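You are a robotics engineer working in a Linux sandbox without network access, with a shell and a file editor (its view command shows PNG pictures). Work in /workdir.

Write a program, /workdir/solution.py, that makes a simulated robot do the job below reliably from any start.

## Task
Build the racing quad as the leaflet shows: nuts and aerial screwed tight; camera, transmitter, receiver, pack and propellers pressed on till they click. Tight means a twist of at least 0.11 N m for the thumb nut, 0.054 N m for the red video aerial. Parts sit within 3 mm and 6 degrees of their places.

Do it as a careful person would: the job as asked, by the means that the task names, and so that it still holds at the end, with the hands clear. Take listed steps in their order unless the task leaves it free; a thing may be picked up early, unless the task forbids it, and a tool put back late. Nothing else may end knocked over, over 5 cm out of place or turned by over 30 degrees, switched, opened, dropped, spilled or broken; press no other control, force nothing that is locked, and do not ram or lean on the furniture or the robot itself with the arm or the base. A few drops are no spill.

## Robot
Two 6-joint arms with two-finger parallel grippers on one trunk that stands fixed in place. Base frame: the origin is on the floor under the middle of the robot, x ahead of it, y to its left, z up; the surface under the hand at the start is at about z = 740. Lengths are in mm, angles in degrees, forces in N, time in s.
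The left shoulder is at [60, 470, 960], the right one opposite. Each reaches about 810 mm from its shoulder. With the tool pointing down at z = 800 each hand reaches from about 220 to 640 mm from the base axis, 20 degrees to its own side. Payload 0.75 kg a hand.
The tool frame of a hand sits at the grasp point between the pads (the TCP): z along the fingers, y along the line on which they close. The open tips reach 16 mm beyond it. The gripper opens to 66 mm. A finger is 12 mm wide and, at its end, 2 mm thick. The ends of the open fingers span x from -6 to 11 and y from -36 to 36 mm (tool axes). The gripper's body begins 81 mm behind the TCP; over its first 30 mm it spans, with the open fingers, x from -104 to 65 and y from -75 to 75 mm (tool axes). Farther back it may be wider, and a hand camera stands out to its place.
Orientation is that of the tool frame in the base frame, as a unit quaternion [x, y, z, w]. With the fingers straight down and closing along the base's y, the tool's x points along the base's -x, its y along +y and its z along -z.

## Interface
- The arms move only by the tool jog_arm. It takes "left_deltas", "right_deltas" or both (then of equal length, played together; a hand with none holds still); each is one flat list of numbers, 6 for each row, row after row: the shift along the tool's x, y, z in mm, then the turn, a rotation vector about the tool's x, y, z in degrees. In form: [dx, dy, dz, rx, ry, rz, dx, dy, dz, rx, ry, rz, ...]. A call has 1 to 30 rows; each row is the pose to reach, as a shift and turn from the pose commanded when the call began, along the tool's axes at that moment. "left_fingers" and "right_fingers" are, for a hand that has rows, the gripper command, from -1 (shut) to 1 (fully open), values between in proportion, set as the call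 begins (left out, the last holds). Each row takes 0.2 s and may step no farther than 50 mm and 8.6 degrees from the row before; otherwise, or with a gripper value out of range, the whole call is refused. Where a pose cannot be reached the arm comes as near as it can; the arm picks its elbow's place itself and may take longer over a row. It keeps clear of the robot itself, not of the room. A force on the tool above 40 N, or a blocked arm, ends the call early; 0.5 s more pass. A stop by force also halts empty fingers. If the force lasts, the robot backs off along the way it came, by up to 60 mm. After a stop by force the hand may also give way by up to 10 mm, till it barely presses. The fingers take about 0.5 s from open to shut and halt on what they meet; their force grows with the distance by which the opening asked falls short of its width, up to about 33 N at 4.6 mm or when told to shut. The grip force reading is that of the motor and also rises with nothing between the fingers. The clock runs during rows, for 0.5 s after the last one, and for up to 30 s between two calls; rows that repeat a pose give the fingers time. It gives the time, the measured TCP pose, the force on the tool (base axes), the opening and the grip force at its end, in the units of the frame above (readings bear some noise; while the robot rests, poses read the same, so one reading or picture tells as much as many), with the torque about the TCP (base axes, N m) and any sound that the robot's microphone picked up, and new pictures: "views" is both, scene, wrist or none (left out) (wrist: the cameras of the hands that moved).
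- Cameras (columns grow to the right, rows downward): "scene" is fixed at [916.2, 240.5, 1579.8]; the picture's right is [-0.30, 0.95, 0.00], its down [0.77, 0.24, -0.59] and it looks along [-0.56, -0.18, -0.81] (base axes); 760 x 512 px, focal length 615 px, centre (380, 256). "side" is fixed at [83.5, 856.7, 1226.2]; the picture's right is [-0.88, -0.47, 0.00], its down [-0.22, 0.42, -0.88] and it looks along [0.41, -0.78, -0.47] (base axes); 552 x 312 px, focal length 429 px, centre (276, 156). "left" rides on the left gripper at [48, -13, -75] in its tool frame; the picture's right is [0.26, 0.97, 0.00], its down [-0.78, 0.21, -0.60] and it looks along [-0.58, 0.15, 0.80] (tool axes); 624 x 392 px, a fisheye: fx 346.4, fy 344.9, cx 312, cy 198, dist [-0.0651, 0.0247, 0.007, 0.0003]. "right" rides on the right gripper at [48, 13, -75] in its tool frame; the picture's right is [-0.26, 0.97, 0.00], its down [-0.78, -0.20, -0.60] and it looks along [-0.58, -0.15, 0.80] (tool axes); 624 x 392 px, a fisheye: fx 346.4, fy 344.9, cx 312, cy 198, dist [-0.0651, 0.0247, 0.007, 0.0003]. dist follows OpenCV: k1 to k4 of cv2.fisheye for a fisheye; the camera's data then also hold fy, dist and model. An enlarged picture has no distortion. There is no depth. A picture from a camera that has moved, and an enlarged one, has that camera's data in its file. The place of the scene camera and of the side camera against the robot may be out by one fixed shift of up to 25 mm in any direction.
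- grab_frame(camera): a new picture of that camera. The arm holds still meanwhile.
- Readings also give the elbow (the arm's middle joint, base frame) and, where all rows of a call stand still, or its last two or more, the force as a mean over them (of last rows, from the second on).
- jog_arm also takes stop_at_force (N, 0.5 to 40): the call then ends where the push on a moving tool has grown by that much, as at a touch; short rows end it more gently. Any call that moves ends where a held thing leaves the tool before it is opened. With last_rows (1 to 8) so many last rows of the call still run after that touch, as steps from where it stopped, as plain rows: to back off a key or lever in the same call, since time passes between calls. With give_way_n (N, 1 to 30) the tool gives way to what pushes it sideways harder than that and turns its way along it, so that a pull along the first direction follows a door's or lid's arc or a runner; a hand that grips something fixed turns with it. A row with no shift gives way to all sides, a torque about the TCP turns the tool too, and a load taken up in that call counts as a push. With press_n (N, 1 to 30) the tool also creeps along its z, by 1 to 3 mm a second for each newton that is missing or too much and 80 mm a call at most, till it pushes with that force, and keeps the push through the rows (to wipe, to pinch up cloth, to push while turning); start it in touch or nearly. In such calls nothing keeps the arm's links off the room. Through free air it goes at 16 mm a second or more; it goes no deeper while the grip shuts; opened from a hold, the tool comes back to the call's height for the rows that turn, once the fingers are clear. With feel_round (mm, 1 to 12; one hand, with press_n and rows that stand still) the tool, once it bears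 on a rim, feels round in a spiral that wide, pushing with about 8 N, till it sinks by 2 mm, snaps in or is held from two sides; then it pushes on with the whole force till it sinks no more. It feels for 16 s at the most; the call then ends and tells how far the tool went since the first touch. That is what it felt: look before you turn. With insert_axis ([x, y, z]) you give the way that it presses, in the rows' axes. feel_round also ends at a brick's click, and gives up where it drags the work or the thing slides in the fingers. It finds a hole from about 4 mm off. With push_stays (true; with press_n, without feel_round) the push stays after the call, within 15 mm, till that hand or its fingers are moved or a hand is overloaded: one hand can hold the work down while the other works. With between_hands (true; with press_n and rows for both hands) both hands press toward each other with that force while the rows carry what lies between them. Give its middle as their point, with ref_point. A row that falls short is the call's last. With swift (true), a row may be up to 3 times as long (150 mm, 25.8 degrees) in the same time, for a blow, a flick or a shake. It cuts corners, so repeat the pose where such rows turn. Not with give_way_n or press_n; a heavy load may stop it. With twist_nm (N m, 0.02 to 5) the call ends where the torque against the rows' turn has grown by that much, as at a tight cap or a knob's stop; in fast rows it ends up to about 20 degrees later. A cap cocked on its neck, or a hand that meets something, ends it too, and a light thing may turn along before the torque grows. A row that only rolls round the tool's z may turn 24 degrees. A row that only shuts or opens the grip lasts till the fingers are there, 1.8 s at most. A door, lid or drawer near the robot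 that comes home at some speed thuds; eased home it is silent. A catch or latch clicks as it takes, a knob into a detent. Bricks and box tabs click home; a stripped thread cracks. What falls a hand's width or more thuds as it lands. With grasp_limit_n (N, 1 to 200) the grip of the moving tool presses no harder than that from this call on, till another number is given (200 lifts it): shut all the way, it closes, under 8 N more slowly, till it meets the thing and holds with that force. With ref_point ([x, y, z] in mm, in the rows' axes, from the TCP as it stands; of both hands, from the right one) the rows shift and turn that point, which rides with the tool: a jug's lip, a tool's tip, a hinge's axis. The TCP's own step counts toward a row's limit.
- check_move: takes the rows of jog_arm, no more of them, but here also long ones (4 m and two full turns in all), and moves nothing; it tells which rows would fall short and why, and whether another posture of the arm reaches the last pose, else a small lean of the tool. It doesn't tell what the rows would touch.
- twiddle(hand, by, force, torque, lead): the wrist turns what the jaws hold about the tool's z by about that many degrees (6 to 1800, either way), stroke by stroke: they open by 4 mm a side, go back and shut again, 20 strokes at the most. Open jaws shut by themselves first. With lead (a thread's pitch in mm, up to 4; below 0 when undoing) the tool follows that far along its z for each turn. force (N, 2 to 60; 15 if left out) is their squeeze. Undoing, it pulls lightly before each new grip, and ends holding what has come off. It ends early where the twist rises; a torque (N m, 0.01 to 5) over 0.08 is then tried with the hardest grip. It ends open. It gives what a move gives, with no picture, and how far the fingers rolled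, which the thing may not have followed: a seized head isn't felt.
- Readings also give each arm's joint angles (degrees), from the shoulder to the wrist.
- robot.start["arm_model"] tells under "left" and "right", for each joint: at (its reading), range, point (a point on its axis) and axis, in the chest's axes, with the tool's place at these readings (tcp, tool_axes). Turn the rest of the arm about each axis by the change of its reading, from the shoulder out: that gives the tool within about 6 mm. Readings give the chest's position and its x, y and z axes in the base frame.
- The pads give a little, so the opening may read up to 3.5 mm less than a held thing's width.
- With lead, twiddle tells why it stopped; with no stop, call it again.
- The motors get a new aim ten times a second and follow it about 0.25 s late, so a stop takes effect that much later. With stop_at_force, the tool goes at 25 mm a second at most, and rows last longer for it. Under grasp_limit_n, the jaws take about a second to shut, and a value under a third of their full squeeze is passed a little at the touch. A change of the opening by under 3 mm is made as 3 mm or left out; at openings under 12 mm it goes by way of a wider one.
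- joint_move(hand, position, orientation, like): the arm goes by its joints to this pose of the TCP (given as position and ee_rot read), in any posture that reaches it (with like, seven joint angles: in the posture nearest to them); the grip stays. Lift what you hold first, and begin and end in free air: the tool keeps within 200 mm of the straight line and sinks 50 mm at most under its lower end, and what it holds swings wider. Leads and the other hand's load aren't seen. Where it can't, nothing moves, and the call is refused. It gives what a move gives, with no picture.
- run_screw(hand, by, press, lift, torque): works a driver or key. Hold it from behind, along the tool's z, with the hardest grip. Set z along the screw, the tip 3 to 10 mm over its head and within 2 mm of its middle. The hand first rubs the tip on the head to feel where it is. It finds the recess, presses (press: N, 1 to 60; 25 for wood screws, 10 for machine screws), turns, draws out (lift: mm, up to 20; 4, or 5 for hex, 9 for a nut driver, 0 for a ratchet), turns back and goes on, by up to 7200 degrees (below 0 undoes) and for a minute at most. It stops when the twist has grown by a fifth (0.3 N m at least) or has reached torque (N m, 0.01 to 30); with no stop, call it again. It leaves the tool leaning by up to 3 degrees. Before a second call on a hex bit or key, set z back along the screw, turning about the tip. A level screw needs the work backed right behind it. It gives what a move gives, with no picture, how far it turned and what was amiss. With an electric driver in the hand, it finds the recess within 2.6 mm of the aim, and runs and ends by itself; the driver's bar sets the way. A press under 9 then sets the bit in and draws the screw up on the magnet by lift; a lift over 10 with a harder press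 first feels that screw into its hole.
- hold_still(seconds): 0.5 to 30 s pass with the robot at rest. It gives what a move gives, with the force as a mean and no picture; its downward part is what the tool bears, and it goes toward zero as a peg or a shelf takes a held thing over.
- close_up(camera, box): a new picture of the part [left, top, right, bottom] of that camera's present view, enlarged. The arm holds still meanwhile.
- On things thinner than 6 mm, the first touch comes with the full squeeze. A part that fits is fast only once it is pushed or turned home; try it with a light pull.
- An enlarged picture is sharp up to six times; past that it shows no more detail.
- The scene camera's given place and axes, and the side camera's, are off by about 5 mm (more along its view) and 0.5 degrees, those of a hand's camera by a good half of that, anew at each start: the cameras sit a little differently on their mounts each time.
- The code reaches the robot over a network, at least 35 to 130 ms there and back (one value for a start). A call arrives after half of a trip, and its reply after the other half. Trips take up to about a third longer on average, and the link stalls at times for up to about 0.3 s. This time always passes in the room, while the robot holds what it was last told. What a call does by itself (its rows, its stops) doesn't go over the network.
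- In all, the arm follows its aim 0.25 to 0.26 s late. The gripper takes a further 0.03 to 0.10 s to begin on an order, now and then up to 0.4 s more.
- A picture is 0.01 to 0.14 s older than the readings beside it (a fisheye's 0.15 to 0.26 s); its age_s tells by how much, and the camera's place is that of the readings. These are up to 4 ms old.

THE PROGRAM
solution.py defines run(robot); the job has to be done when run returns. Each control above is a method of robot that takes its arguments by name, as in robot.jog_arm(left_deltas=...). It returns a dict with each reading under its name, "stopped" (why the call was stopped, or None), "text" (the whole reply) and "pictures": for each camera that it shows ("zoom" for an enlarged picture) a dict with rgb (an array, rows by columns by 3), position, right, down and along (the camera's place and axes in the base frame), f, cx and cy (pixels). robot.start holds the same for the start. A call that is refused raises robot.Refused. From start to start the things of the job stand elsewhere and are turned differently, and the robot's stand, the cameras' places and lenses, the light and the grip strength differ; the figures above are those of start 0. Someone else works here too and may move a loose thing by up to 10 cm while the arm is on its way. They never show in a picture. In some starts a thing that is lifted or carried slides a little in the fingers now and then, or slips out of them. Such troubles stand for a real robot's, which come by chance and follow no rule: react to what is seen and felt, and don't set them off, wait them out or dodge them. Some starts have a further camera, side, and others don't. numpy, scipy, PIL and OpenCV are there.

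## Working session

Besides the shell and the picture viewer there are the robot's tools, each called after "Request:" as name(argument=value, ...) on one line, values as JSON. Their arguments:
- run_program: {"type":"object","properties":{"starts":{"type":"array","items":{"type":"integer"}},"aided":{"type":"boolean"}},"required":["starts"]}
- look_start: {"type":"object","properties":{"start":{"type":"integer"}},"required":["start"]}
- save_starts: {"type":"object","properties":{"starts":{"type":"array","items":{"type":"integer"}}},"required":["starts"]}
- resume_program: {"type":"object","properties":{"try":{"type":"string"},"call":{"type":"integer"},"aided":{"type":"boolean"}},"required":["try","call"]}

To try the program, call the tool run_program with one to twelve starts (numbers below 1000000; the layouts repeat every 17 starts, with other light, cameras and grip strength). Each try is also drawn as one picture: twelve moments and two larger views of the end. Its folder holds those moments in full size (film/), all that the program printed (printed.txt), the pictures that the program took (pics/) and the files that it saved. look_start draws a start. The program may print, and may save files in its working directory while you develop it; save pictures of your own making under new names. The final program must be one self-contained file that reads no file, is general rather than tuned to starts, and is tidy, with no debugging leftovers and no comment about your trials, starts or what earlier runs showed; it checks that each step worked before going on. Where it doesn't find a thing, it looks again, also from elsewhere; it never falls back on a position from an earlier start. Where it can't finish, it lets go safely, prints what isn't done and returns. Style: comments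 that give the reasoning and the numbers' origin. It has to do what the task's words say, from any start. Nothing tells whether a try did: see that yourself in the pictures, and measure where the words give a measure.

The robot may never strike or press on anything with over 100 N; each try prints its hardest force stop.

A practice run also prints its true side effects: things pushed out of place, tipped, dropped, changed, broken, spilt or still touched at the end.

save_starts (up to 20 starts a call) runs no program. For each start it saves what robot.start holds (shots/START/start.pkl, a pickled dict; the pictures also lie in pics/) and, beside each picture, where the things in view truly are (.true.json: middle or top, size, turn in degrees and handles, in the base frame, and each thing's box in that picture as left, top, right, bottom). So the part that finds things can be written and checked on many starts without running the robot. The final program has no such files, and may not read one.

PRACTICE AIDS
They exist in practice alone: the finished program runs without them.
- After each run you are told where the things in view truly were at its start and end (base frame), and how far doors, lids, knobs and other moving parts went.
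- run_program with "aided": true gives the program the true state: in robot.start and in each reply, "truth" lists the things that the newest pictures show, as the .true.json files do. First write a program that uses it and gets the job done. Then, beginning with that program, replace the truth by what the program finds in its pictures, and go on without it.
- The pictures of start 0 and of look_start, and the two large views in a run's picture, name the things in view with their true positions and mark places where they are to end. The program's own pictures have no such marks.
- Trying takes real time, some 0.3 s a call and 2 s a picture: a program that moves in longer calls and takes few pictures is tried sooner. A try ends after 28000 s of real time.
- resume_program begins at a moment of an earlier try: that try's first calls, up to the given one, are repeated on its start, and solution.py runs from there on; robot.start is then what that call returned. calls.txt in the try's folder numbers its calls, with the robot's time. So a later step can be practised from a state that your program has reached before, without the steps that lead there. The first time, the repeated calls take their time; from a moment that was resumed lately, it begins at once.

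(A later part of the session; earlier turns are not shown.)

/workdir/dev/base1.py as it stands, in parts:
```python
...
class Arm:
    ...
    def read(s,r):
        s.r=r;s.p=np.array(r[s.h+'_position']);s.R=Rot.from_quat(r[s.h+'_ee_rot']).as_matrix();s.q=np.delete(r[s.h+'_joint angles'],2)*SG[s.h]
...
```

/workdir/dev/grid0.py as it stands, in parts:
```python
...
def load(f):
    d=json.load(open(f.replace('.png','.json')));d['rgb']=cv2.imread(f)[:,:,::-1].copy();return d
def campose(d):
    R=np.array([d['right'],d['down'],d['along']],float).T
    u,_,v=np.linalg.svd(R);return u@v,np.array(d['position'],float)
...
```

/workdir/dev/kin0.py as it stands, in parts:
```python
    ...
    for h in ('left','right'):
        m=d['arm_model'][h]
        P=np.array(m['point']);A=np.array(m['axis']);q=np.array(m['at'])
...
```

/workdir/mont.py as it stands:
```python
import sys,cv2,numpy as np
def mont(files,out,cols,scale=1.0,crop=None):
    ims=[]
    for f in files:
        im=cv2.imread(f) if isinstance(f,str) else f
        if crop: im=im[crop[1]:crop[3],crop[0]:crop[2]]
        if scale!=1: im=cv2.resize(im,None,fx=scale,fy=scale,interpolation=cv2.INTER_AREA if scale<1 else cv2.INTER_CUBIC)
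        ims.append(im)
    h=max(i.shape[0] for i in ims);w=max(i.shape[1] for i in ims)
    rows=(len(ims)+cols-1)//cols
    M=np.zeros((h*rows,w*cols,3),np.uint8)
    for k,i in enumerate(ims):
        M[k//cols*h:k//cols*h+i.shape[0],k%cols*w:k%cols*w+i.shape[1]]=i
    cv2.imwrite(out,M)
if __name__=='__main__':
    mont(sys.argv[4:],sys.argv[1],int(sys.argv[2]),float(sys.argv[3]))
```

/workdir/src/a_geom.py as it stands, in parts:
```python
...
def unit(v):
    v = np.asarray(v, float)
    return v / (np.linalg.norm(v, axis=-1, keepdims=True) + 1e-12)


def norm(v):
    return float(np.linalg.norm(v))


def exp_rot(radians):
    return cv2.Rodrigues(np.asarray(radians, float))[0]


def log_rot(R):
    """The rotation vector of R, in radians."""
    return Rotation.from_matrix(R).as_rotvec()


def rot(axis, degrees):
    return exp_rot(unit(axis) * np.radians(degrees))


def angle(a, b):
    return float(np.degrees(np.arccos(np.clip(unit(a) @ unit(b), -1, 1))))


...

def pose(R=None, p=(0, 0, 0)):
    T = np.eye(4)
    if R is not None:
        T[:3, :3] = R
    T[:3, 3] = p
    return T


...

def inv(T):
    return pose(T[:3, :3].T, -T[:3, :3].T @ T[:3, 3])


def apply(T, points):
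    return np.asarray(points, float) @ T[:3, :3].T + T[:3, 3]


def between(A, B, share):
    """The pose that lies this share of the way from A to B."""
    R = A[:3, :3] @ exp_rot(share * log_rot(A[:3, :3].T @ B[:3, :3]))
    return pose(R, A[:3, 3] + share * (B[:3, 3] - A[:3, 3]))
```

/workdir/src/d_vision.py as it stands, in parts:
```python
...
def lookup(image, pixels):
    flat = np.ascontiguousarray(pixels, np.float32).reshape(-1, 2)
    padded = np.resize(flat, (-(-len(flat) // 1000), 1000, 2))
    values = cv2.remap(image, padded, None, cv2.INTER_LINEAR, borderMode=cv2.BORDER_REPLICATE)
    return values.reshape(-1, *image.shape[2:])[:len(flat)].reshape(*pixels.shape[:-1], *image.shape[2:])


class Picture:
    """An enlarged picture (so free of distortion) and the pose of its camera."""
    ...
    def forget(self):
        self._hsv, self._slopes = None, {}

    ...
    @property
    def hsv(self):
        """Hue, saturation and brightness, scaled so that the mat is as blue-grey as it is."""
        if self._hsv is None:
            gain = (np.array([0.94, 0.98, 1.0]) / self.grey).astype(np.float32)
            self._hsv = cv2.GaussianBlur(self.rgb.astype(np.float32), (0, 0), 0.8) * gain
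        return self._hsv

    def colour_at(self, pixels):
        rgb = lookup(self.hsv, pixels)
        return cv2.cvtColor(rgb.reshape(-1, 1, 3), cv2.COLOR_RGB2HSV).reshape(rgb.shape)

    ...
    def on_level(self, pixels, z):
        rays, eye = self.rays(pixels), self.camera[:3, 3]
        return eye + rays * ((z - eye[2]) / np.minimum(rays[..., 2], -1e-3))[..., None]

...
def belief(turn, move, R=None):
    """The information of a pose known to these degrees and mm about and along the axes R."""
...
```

```bash
cd /workdir && python3 - <<'E'
s=open('src/a_geom.py').read()
s=s.replace('''def pose(R=None, p=(0, 0, 0)):
    T = np.eye(4)
    if R is not None:
        T[:3, :3] = R
    T[:3, 3] = p
    return T
''','''def spin(axis, degrees):
    """Rotations about x, y or z (0, 1, 2), one for each angle of an array."""
    a, i, j = np.radians(degrees), (axis + 1) % 3, (axis + 2) % 3
    R = np.zeros(np.shape(a) + (3, 3))
    R[..., axis, axis] = 1
    R[..., i, i] = R[..., j, j] = np.cos(a)
    R[..., j, i], R[..., i, j] = np.sin(a), -np.sin(a)
    return R


def wrap(value, period=360.0):
    return (value + period / 2) % period - period / 2


def pose(R=None, p=(0, 0, 0)):
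    """A pose, or an array of poses."""
    R = np.eye(3) if R is None else R
    T = np.zeros(np.broadcast_shapes(R.shape[:-2], np.shape(p)[:-1]) + (4, 4))
    T[..., :3, :3], T[..., :3, 3], T[..., 3, 3] = R, p, 1
    return T
''')
s=s.replace('''def inv(T):
    return pose(T[:3, :3].T, -T[:3, :3].T @ T[:3, 3])


def apply(T, points):
    return np.asarray(points, float) @ T[:3, :3].T + T[:3, 3]
''','''def inv(T):
    R = np.swapaxes(T[..., :3, :3], -1, -2)
    return pose(R, -(R @ T[..., :3, 3:])[..., 0])


def apply(T, points):
    """Points moved by a pose; an array of poses gives an array of such sets."""
    moved = np.asarray(points, float) @ np.swapaxes(T[..., :3, :3], -1, -2)
    return moved + (T[..., None, :3, 3] if moved.ndim == T.ndim else T[..., :3, 3])


def gap(A, B):
    """The step from pose B to pose A: its turn (radians) and the move of the origin."""
    turn = log_rot(A[..., :3, :3] @ np.swapaxes(B[..., :3, :3], -1, -2))
    return np.concatenate([turn, A[..., :3, 3] - B[..., :3, 3]], -1)


def stepped(T, step):
    return pose(exp_rot(step[:3]) @ T[:3, :3], T[:3, 3] + step[3:])


def carry(lever):
    """The matrix that gives a step (turn, move) anew for a point so far away."""
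    M = np.eye(6)
    M[3:, :3] = np.cross(lever, np.eye(3))
    return M
''')
open('src/a_geom.py','w').write(s)
E
cat > src/e_grid.py <<'E'
# ============================================================================
# The mat's grid tells where a camera truly is: wholly, but for steps of one
# square.  The world frame is the base frame, shifted so that the grid's lines
# lie at multiples of its pitch.
# ============================================================================
PITCH = 20.0
TABLE, MAT = 740.0, 749.0


class Grid:
    """The faint bright lines in a picture, as rays of the camera."""

    def __init__(self, picture, on_mat=None):
        camera = picture.camera
        distance = (camera[2, 3] - MAT) / max(0.4, -camera[2, 2])
        pixels, normals, self.weights = self._ridges(picture, distance)
        R = camera[:3, :3]
        here = picture.on_level(pixels, MAT)
        along = unit(picture.on_level(pixels + normals[:, ::-1] * (-1, 1), MAT) - here)
        rays = picture.rays(pixels)
        self.axis = np.argmin(np.abs(along[:, :2]), axis=1)
        keep = (np.abs(along[:, :2]).min(1) < 0.3) & (unit(rays)[:, 2] < -0.4)
        if on_mat is not None:
            keep &= on_mat(here)
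        self.rays, self.axis, self.weights = rays[keep] @ R, self.axis[keep], self.weights[keep]
        self.usable = min((self.axis == k).sum() for k in (0, 1)) > 100
        self.pixels_a_mm = picture.f / distance

    @staticmethod
    def _ridges(picture, distance):
        """Points on crests of brightness about 1 mm wide, away from edges and colour."""
        rgb = picture.rgb.astype(np.float32)
        s = float(np.clip(0.55 * picture.f / distance, 1.3, 4))
        smooth = cv2.GaussianBlur(np.log(rgb.mean(2) + 8), (0, 0), s)

        def slope(image, k):
            return cv2.Sobel(image, cv2.CV_32F, 1 - k, k, scale=1 / 8)

        gx, gy = slope(smooth, 0), slope(smooth, 1)
        xx, xy, yy = slope(gx, 0), slope(gx, 1), slope(gy, 1)
        bend = (xx + yy - np.sqrt((xx - yy) ** 2 + 4 * xy ** 2)) / 2
        hsv = cv2.cvtColor(cv2.GaussianBlur(picture.balanced, (0, 0), 3), cv2.COLOR_RGB2HSV)
        bad = (np.hypot(gx, gy) * s > 0.06) | (hsv[..., 1] > 0.24) | (hsv[..., 2] < 0.33)
        bad = cv2.dilate(bad.astype(np.uint8), np.ones((int(4 * s) | 1,) * 2, np.uint8)) > 0
        bad[:6] = bad[-6:] = bad[:, :6] = bad[:, -6:] = True
        v, u = np.nonzero((-bend * s * s > 0.003) & ~bad)
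        a = 0.5 * np.arctan2(2 * xy[v, u], (xx - yy)[v, u]) + np.pi / 2
        normals = np.c_[np.cos(a), np.sin(a)]
        crest = -(gx[v, u] * normals[:, 0] + gy[v, u] * normals[:, 1]) / bend[v, u]
        on = np.abs(crest) < 0.6
        weights = np.minimum(-bend[v, u] * s * s / 0.015, 1)
        return (np.c_[u, v] + crest[:, None] * normals)[on], normals[on], weights[on]

    def _sharpness(self, k, R, height, angles):
        """How sharply one family of lines bunches, for each turn about z and tilt along it."""
        mine = np.nonzero(self.axis == k)[0]
        mine = mine[np.argsort(-self.weights[mine])[:2000]]
        weights = np.tile(self.weights[mine], len(angles))
        cos, sin = (f(np.radians(angles))[:, None] for f in (np.cos, np.sin))
        table = []
        for yaw in angles:
            r = self.rays[mine] @ (rot(Z, yaw) @ R).T
            place = r[:, k] * height / -(r[:, 2] * cos + (1 - 2 * k) * r[:, 1 - k] * sin)
            place = (np.clip(place + 600, 0, 1198) + 1200 * np.arange(len(angles))[:, None]).ravel()
            low, size = place.astype(int), 1200 * len(angles)
            counts = np.bincount(low, weights * (low + 1 - place), size) \
                + np.bincount(low + 1, weights * (place - low), size)
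            counts = counts.reshape(len(angles), -1)
            table.append(((counts - cv2.blur(counts, (9, 1))) ** 2).sum(1))
        return np.array(table) / np.max(table)

    def search(self, camera):
        """The camera's pose, from a guess that may be 9 degrees and a sixth in height out."""
        R, eye = camera[:3, :3], camera[:3, 3].copy()
        angles = np.arange(-9, 9.1, 0.5)
        first, second = (self._sharpness(k, R, eye[2] - MAT, angles) for k in (0, 1))
        i = np.argmax(first.max(1) + second.max(1))
        R = exp_rot(np.radians([angles[first[i].argmax()], angles[second[i].argmax()], 0])) \
            @ rot(Z, angles[i]) @ R
        rays = self.rays @ R.T
        heights = (eye[2] - MAT) * np.arange(0.84, 1.16, 0.003)
        waves = [(self.weights * np.exp(2j * np.pi * rays[:, k] / -rays[:, 2] * heights[:, None] / PITCH)
                  )[:, self.axis == k].sum(1) for k in (0, 1)]
        i = np.argmax(abs(waves[0]) + abs(waves[1]))
        eye[2] = MAT + heights[i]
        for k in (0, 1):
            eye[k] += wrap(-np.angle(waves[k][i]) / (2 * np.pi) * PITCH - eye[k], PITCH)
        return self.track(pose(R, eye), belief(2, 8))

    def track(self, camera, prior):
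        """The pose near the guess that lays the lines on the grid, its information, or None."""
        first, rows = camera, np.arange(len(self.axis))
        # Some 15 mm of a clear line count as one reading, good to 0.12 mm.
        worth = self.weights / (15 * self.pixels_a_mm) / 0.12 ** 2
        for width in (6, 4.5, 3, 2.2, 1.5, 1, 0.8, 0.7, 0.6, 0.6):
            rays = self.rays @ camera[:3, :3].T
            rays *= ((MAT - camera[2, 3]) / rays[:, 2])[:, None]
            miss = wrap(camera[self.axis, 3] + rays[rows, self.axis], PITCH)
            normals = np.eye(3)[self.axis]
            normals[:, 2] = -rays[rows, self.axis] / rays[:, 2]
            J = np.c_[np.cross(rays, normals), normals]
            weight = worth * np.clip(1 - (miss / width) ** 2, 0, 1) ** 2 * min(1, 1.5 / width)
            information = J.T @ (J * weight[:, None])
            pull = -J.T @ (weight * miss) - prior @ gap(camera, first)
            camera = stepped(camera, np.linalg.solve(information + prior, pull))
        on = np.abs(miss) < 0.5
        if self.weights[on].sum() < 0.35 * self.weights.sum() \
                or min(worth[on & (self.axis == k)].sum() for k in (0, 1)) < 150:
            return None
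        return camera, information


E
cat > src/f_kinematics.py <<'E'
# ============================================================================
# The arm: waist, shoulder and elbow, then roll, pitch and roll at the wrist.
# Lengths and limits are those of robot.start["arm_model"].
# ============================================================================
UPPER = np.array([59.55, 0, 300.0])
FORE, HAND = 300.0, 199.8
CRANK = np.degrees(np.arctan2(UPPER[0], UPPER[2]))     # the elbow's angle with the arm straight
LOWEST = np.array([-175, -104, CRANK + 13, -175, 12, -175])
HIGHEST = np.array([175, 70, 178, 175, 126, 175])


def chain(q):
    """The tool's pose, and each joint's axis and a point on it, all from the shoulder."""
    R, p, axes, points = np.eye(3), np.zeros(q.shape[:-1] + (3,)), [], []
    for j, (axis, link) in enumerate(zip((2, 1, 1, 2, 1, 2), (0 * Z, UPPER, FORE * Z, 0 * Z, 0 * Z, HAND * Z))):
        R = R @ spin(axis, q[..., j])
        axes.append(R[..., axis])
        points.append(p)
        p = p + R @ link
    return pose(R, p), np.stack(axes, -2), np.stack(points, -2)


def jacobian(q, point=None):
    """The turn (radians) and the move of a point of the tool for one degree of each joint."""
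    T, axes, points = chain(q)
    point = T[..., :3, 3] if point is None else point
    columns = np.concatenate([axes, np.cross(axes, point[..., None, :] - points)], -1)
    return np.radians(np.swapaxes(columns, -1, -2))


def solve_joints(T):
    """The angles that reach poses given from the shoulder, elbow up; NaN where too far."""
    R = T[..., :3, :3]
    x, y, z = np.moveaxis(T[..., :3, 3] - HAND * R[..., 2], -1, 0)
    upper = norm(UPPER)
    cos = (x * x + y * y + z * z - upper ** 2 - FORE ** 2) / (2 * upper * FORE)
    bend = np.arccos(np.where(np.abs(cos) < 1, cos, np.nan))
    waist, elbow = np.degrees(np.arctan2(y, x)), np.degrees(bend) + CRANK
    lift = np.arctan2(np.hypot(x, y), z) - np.arctan2(FORE * np.sin(bend), upper + FORE * cos)
    lift = np.degrees(lift) - CRANK
    M = spin(1, -lift - elbow) @ spin(2, -waist) @ R
    wrist = [np.arctan2(M[..., 1, 2], M[..., 0, 2]), np.arccos(np.clip(M[..., 2, 2], -1, 1)),
             np.arctan2(M[..., 2, 1], -M[..., 2, 0])]
    return np.stack([waist, lift, elbow, *np.degrees(wrist)], -1)


def leeway(q):
    """The degrees left to the nearest limit; far below 0 for a pose that is out of reach."""
    return np.nan_to_num(np.minimum(q - LOWEST, HIGHEST - q).min(-1), nan=-999)


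def weights_on(q):
    """Roughly the torque (N m) that the arm's own weight puts on each joint."""
    T, axes, points = chain(q)
    elbow, wrist = points[..., 2, :], points[..., 3, :]
    masses = ((1, 0.8, 0.6 * elbow), (2, 0.5, (elbow + wrist) / 2), (5, 0.9, wrist + 100 * T[..., :3, 2]))
    return sum(kg * 0.00981 * (np.cross(at[..., None, :] - points, -Z) * axes).sum(-1) * (np.arange(6) <= last)
               for last, kg, at in masses)


class Calibration:
    """What lies between an arm's readings and the truth, learnt from its camera's fixes.

    Each joint is off by a constant, by its load and a little by its own angle;
    the shoulder stands and leans a little amiss, and so does the camera.
    """

    SPREAD = np.r_[np.full(6, 3.0), np.full(6, 0.5), np.full(12, 0.35), np.full(3, 0.5), np.full(3, 8.0),
                   np.full(3, 0.4), np.full(3, 1.5)]
    ROUGH = np.diag(np.r_[np.radians([0.12] * 3), [0.45] * 3] ** 2)     # what the model leaves over

    def __init__(self, shoulder, mount):
        self.shoulder, self.mount = shoulder, mount
        self.x, self.covariance = np.zeros(len(self.SPREAD)), np.diag(self.SPREAD ** 2)
        self.fixes = []

    @staticmethod
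    def _terms(q):
        a = np.radians(q - (0, 30, 70, 0, 70, 0))
        return np.stack([np.ones_like(q), weights_on(q), np.sin(a), np.cos(a) - 1], -2)

    def _offsets(self, q):
        return (self._terms(q) * self.x[:24].reshape(4, 6)).sum(-2)

    @property
    def _base(self):
        return pose(exp_rot(np.radians(self.x[24:27])), self.shoulder + self.x[27:30])

    @property
    def _seat(self):
        """The tool's frame, as the camera sees the fingers, against the arm's last link."""
        return pose(exp_rot(np.radians(self.x[30:33])), self.x[33:36])

    def tool(self, q):
        return self._base @ chain(q + self._offsets(q))[0] @ self._seat

    def joints(self, T):
        true = solve_joints(inv(self._base) @ T @ inv(self._seat))
        q = true
        for _ in range(3):
            q = true - self._offsets(q)
        return q

    def _slopes(self, q):
        """The camera's poses at these readings, and how each unknown moves them."""
        tool = self.tool(q)
        camera = tool @ self.mount
        eye = camera[:, :3, 3]
        J = jacobian(q + self._offsets(q), eye - self._base[:3, 3])
        blocks = [(J[:, :, None, :] * self._terms(q)[:, None]).reshape(len(q), 6, 24)]
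        for frame in (pose(None, np.tile(self._base[:3, 3], (len(q), 1))), tool):
            axes = np.swapaxes(frame[:, :3, :3], 1, 2)
            turn = np.radians(np.concatenate([axes, np.cross(axes, (eye - frame[:, :3, 3])[:, None])], 2))
            blocks += [np.swapaxes(b, 1, 2) for b in (turn, np.concatenate([0 * axes, axes], 2))]
        return camera, np.concatenate(blocks, 2)

    def doubt(self, q):
        """The covariance of the camera's pose at a reading."""
        J = self._slopes(q[None])[1][0]
        return J @ self.covariance @ J.T + self.ROUGH

    def learn(self, rounds=2, slack=0.0):
        """Fit all fixes.  Their x and y count to the nearest square, and less with slack (mm)."""
        q, seen, noise = (np.array(column) for column in zip(*self.fixes))
        information = np.linalg.inv(noise + self.ROUGH + np.diag([0, 0, 0, 1, 1, 0]) * slack ** 2)
        prior = np.diag(self.SPREAD ** -2)
        for k in range(rounds):
            camera, J = self._slopes(q)
            miss = gap(seen, camera)
            miss[:, 3:5] = wrap(miss[:, 3:5], PITCH)
            size = np.einsum("ni,nij,nj->n", miss, information, miss)
            weighted = information / (1 + size / max(15, 2 * np.median(size)))[:, None, None] @ J
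            self.covariance = np.linalg.inv(prior + np.einsum("nia,nib->ab", J, weighted))
            self.x = self.x + self.covariance @ (np.einsum("nia,ni->a", weighted, miss) - prior @ self.x)
        return miss

    def begin(self):
        """The first fit: by turn and height alone, then with the grid's phase that suits best."""
        miss = self.learn(6, slack=1000)
        self.x[27:29] += np.angle(np.exp(2j * np.pi * miss[:, 3:5] / PITCH).sum(0)) / (2 * np.pi) * PITCH
        for slack in (5, 2, 0):
            miss = self.learn(3, slack)
        return miss


E
python3 - <<'E'
s=open('/workdir/src/d_vision.py').read()
s=s.replace('self._hsv, self._slopes = None, {}','self._balanced, self._slopes = None, {}')
s=s.replace('''    def hsv(self):
        """Hue, saturation and brightness, scaled so that the mat is as blue-grey as it is."""
        if self._hsv is None:''','''    def balanced(self):
        """The colours, scaled so that the mat has brightness 1 and is as blue-grey as it is."""
        if self._balanced is None:''').replace('self._hsv = cv2','self._balanced = cv2').replace('return self._hsv','return self._balanced').replace('lookup(self.hsv,','lookup(self.balanced,')
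open('/workdir/src/d_vision.py','w').write(s)
E
cat > dev/t_cal.py <<'E'
exec(open('/workdir/dev/lib.py').read())
from grid0 import campose
for s in (3,4,6,9):
  L=pickle.load(open(f'runs/006_start{s}/log.pkl','rb'))
  for h,sg in (('left',1),('right',-1)):
    P=[l for l in L if l['k']=='pic' and l['tag']=='grid' and l['h']==h]
    M=inv(pose(P[0]['R'],P[0]['p']))@pose(*campose(P[0]['pic']))
    C=Calibration(np.array([60,470.*sg,960]),M);t=time.time()
    for l in P:
        q=solve_joints(pose(l['R'],l['p']-C.shoulder));p=Picture(l['pic'],C.tool(q)@M);g=Grid(p)
        o=g.search(p.camera) if g.usable else None
        if o: C.fixes.append((q,o[0],np.linalg.inv(o[1]+belief(30,100))))
    t=time.time()-t;m=C.begin();m[:,:3]*=57.3
    sd=np.sqrt(np.diag(np.median([f[2] for f in C.fixes],0)))*[57,57,57,1,1,1]
    print(s,h,len(P),len(C.fixes),f'{t:.1f}s',m.std(0),sd,C.x[:6],C.x[27:30],C.x[33:], np.abs(C.joints(C.tool(q))-q).max())
E
python3 dev/t_cal.py
```

```text
3 left 8 8 1.5s [0.34 0.38 0.13 0.23 0.48 1.84] [0.02 0.02 0.01 0.09 0.09 0.09] [-0.15 -1.11  0.05  2.12 -2.92  2.71] [7.77 6.27 0.24] [ 1.22 -0.62 -0.79] 1.579401690321447e-06
3 right 8 8 2.2s [0.11 0.12 0.05 0.41 0.37 0.27] [0.02 0.02 0.01 0.08 0.08 0.09] [ 0.12 -0.45  0.27 -0.44  2.01 -0.17] [ 3.19 -9.65  0.22] [1.07 1.01 1.81] 6.407485102499777e-07
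4 left 8 8 1.9s [0.09 0.14 0.06 0.46 0.39 0.21] [0.02 0.03 0.01 0.09 0.09 0.1 ] [ 0.24 -0.44  0.49 -0.03 -0.83  2.54] [ 7.74 -1.   -0.78] [-2.03  1.96  1.51] 2.982557845143674e-08
4 right 8 8 1.5s [0.16 0.2  0.15 0.64 0.56 0.24] [0.02 0.02 0.01 0.09 0.08 0.09] [ 0.81 -1.12  0.09 -2.49 -1.86  1.16] [-1.69  1.39 -2.46] [-3.18  2.58  2.41] 1.0322763358772136e-05
6 left 8 7 1.7s [0.15 0.16 0.07 0.68 0.84 0.62] [0.02 0.03 0.01 0.13 0.1  0.1 ] [-0.03 -0.28  0.43 -0.24  1.4   1.23] [-3.85  2.15  0.13] [ 1.93  0.84 -0.75] 1.6447838504518586e-06
6 right 8 8 1.9s [0.09 0.19 0.1  0.54 0.31 0.91] [0.02 0.03 0.01 0.1  0.1  0.1 ] [-0.5  -0.99  0.42  2.03 -1.98 -0.29] [-1.17 -3.59  0.04] [4.7  2.2  0.27] 1.9316071416142222e-05
9 left 8 8 1.3s [0.11 0.09 0.08 0.49 0.52 0.38] [0.02 0.03 0.01 0.11 0.08 0.11] [ 0.74  0.87 -0.56 -1.85  0.31 -1.84] [ 8.74 -7.92  2.9 ] [ 1.74  1.36 -2.43] 8.452190058960696e-08
9 right 8 8 1.8s [0.11 0.09 0.07 0.36 0.35 0.32] [0.02 0.03 0.02 0.09 0.11 0.1 ] [ 0.89 -0.61  1.19 -2.73 -0.33  3.49] [10.15 -8.27  2.95] [ 2.3  -1.12  0.79] 9.098426971831941e-07
```

```bash
cd /workdir && cat > dev/t_lag.py <<'E'
exec(open('/workdir/dev/lib.py').read())
for f in sorted(glob.glob('runs/00[678]*/log.pkl')):
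  L=pickle.load(open(f,'rb'))
  for h in ('left','right'):
    M=[l for l in L if l['k']=='move' and l['h']==h and not l['st']]
    if len(M)<10: continue
    cq=np.array([l['cq'] for l in M]);q=np.array([l['q'] for l in M]);d=np.diff(cq,axis=0);lag=(q-cq)[1:];w=weights_on(q[1:])
    out=[]
    for j in range(6):
        for s in (1,-1):
            k=(s*d[:,j]>2)&(np.abs(lag).max(1)<3)
            out.append(f'{np.median(lag[k,j]):5.2f}±{lag[k,j].std():.2f}' if k.sum()>2 else '    -     ')
    print(f[5:15],h[0],len(M),' '.join(out))
L=pickle.load(open('runs/006_start3/log.pkl','rb'))+pickle.load(open('runs/007_start3/log.pkl','rb'))
M=[l for l in L if l['k']=='move' and l['h']=='left' and not l['st']]
cq=np.array([l['cq'] for l in M]);q=np.array([l['q'] for l in M]);d=np.diff(cq,axis=0);lag=(q-cq)[1:];w=weights_on(q[1:])
for j in (1,2):
  for s in (1,-1):
    k=np.nonzero(s*d[:,j]>1.5)[0];k=k[np.argsort(w[k,j])][::2];print(j,s,' '.join(f'({w[i,j]:.1f},{d[i,j]:.0f}:{lag[i,j]:.2f})' for i in k))
E
python3 dev/t_lag.py
```

```text
006_start3 l 11  0.07±0.36  0.26±0.19 -0.31±0.24  0.96±0.55 -0.67±0.27  0.25±0.24     -      -0.28±0.14  0.07±0.13  0.40±0.11 -0.14±0.43  0.56±0.15
006_start3 r 53 -0.05±0.15  0.16±0.09  0.05±0.38  0.49±0.55 -0.59±0.23 -0.17±0.63     -       0.30±0.07  0.32±0.41  0.35±0.23 -0.19±0.11  0.22±0.12
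006_start4 l 11 -0.13±0.07  0.14±0.05  0.19±0.62  0.74±0.73 -0.33±0.46  0.16±1.04     -       0.32±0.28  0.59±0.61  0.31±0.32 -0.27±0.21  0.34±0.48
006_start4 r 53 -0.16±0.16  0.05±0.09 -0.33±0.29  0.19±0.51 -0.39±0.38  0.44±0.54     -       0.55±0.18 -0.28±0.46  0.30±0.18 -0.35±0.18 -0.20±0.21
006_start6 l 11  0.08±0.45  0.09±0.08 -0.43±0.55  0.49±0.62  0.01±0.18  0.58±0.93     -      -0.38±0.25 -0.36±0.64 -0.02±0.23  0.08±0.48  0.16±0.20
006_start6 r 53 -0.06±0.17 -0.05±0.28  0.09±0.33  0.49±0.60 -0.51±0.38 -0.15±0.49     -       0.20±0.14  0.22±0.50  0.49±0.21 -0.41±0.21 -0.08±0.31
006_start9 l 11 -0.02±0.16  0.11±0.03 -0.22±0.38  0.94±0.72 -0.59±0.30  0.20±0.65     -      -0.08±0.23 -0.13±0.50  0.36±0.19 -0.05±0.26  0.17±0.28
006_start9 r 53 -0.02±0.13  0.12±0.23 -0.14±0.29  0.59±0.44 -0.42±0.14 -0.03±0.38     -       0.32±0.10  0.02±0.36  0.39±0.15 -0.45±0.22  0.12±0.24
007_start3 l 33 -0.10±0.09  0.09±0.11 -0.14±0.36  1.34±0.52 -0.69±0.47  0.16±0.66 -0.30±0.07 -0.29±0.27 -0.00±0.48  0.43±0.31 -0.33±0.26  0.30±0.24
007_start3 r 11     -       0.09±0.09 -0.40±0.08  1.02±0.16 -0.56±0.17  0.42±0.38     -       0.12±0.37 -0.02±0.17  0.44±0.33 -0.29±0.34  0.41±0.11
008_start3 r 82     -          -      -0.63±0.02     -          -       0.80±0.12     -          -          -       0.34±0.20  0.01±0.19     -     
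1 1 (3.5,4:-0.56) (4.8,33:0.81) (6.1,5:5.84) (7.0,5:-0.31) (7.2,18:-0.57) (7.8,9:-0.74) (8.5,7:-0.09) (8.5,22:-0.14) (8.7,4:0.06) (8.7,55:0.43) (8.9,34:2.52)
1 -1 (1.6,-35:0.44) (3.2,-12:0.41) (4.2,-54:0.39) (5.4,-20:1.43) (6.2,-2:8.52) (6.7,-16:1.09) (7.2,-26:1.45) (8.0,-5:1.85) (8.3,-14:2.36) (8.9,-9:1.81)
2 1 (2.2,32:-7.40) (2.5,100:-0.19) (2.6,43:-1.11) (2.8,50:-0.50) (3.0,17:-0.83) (3.0,43:-0.04) (3.2,11:-7.69) (3.3,29:-1.81) (3.3,10:-1.09)
2 -1 (2.2,-9:0.66) (2.5,-19:-7.13) (2.9,-16:-0.13) (3.1,-21:1.09) (3.1,-7:0.33) (3.2,-28:0.06) (3.2,-17:-0.13) (3.3,-39:0.16) (3.3,-7:-0.23) (3.4,-71:-5.57) (3.4,-8:-3.02) (3.5,-7:-5.26)
```

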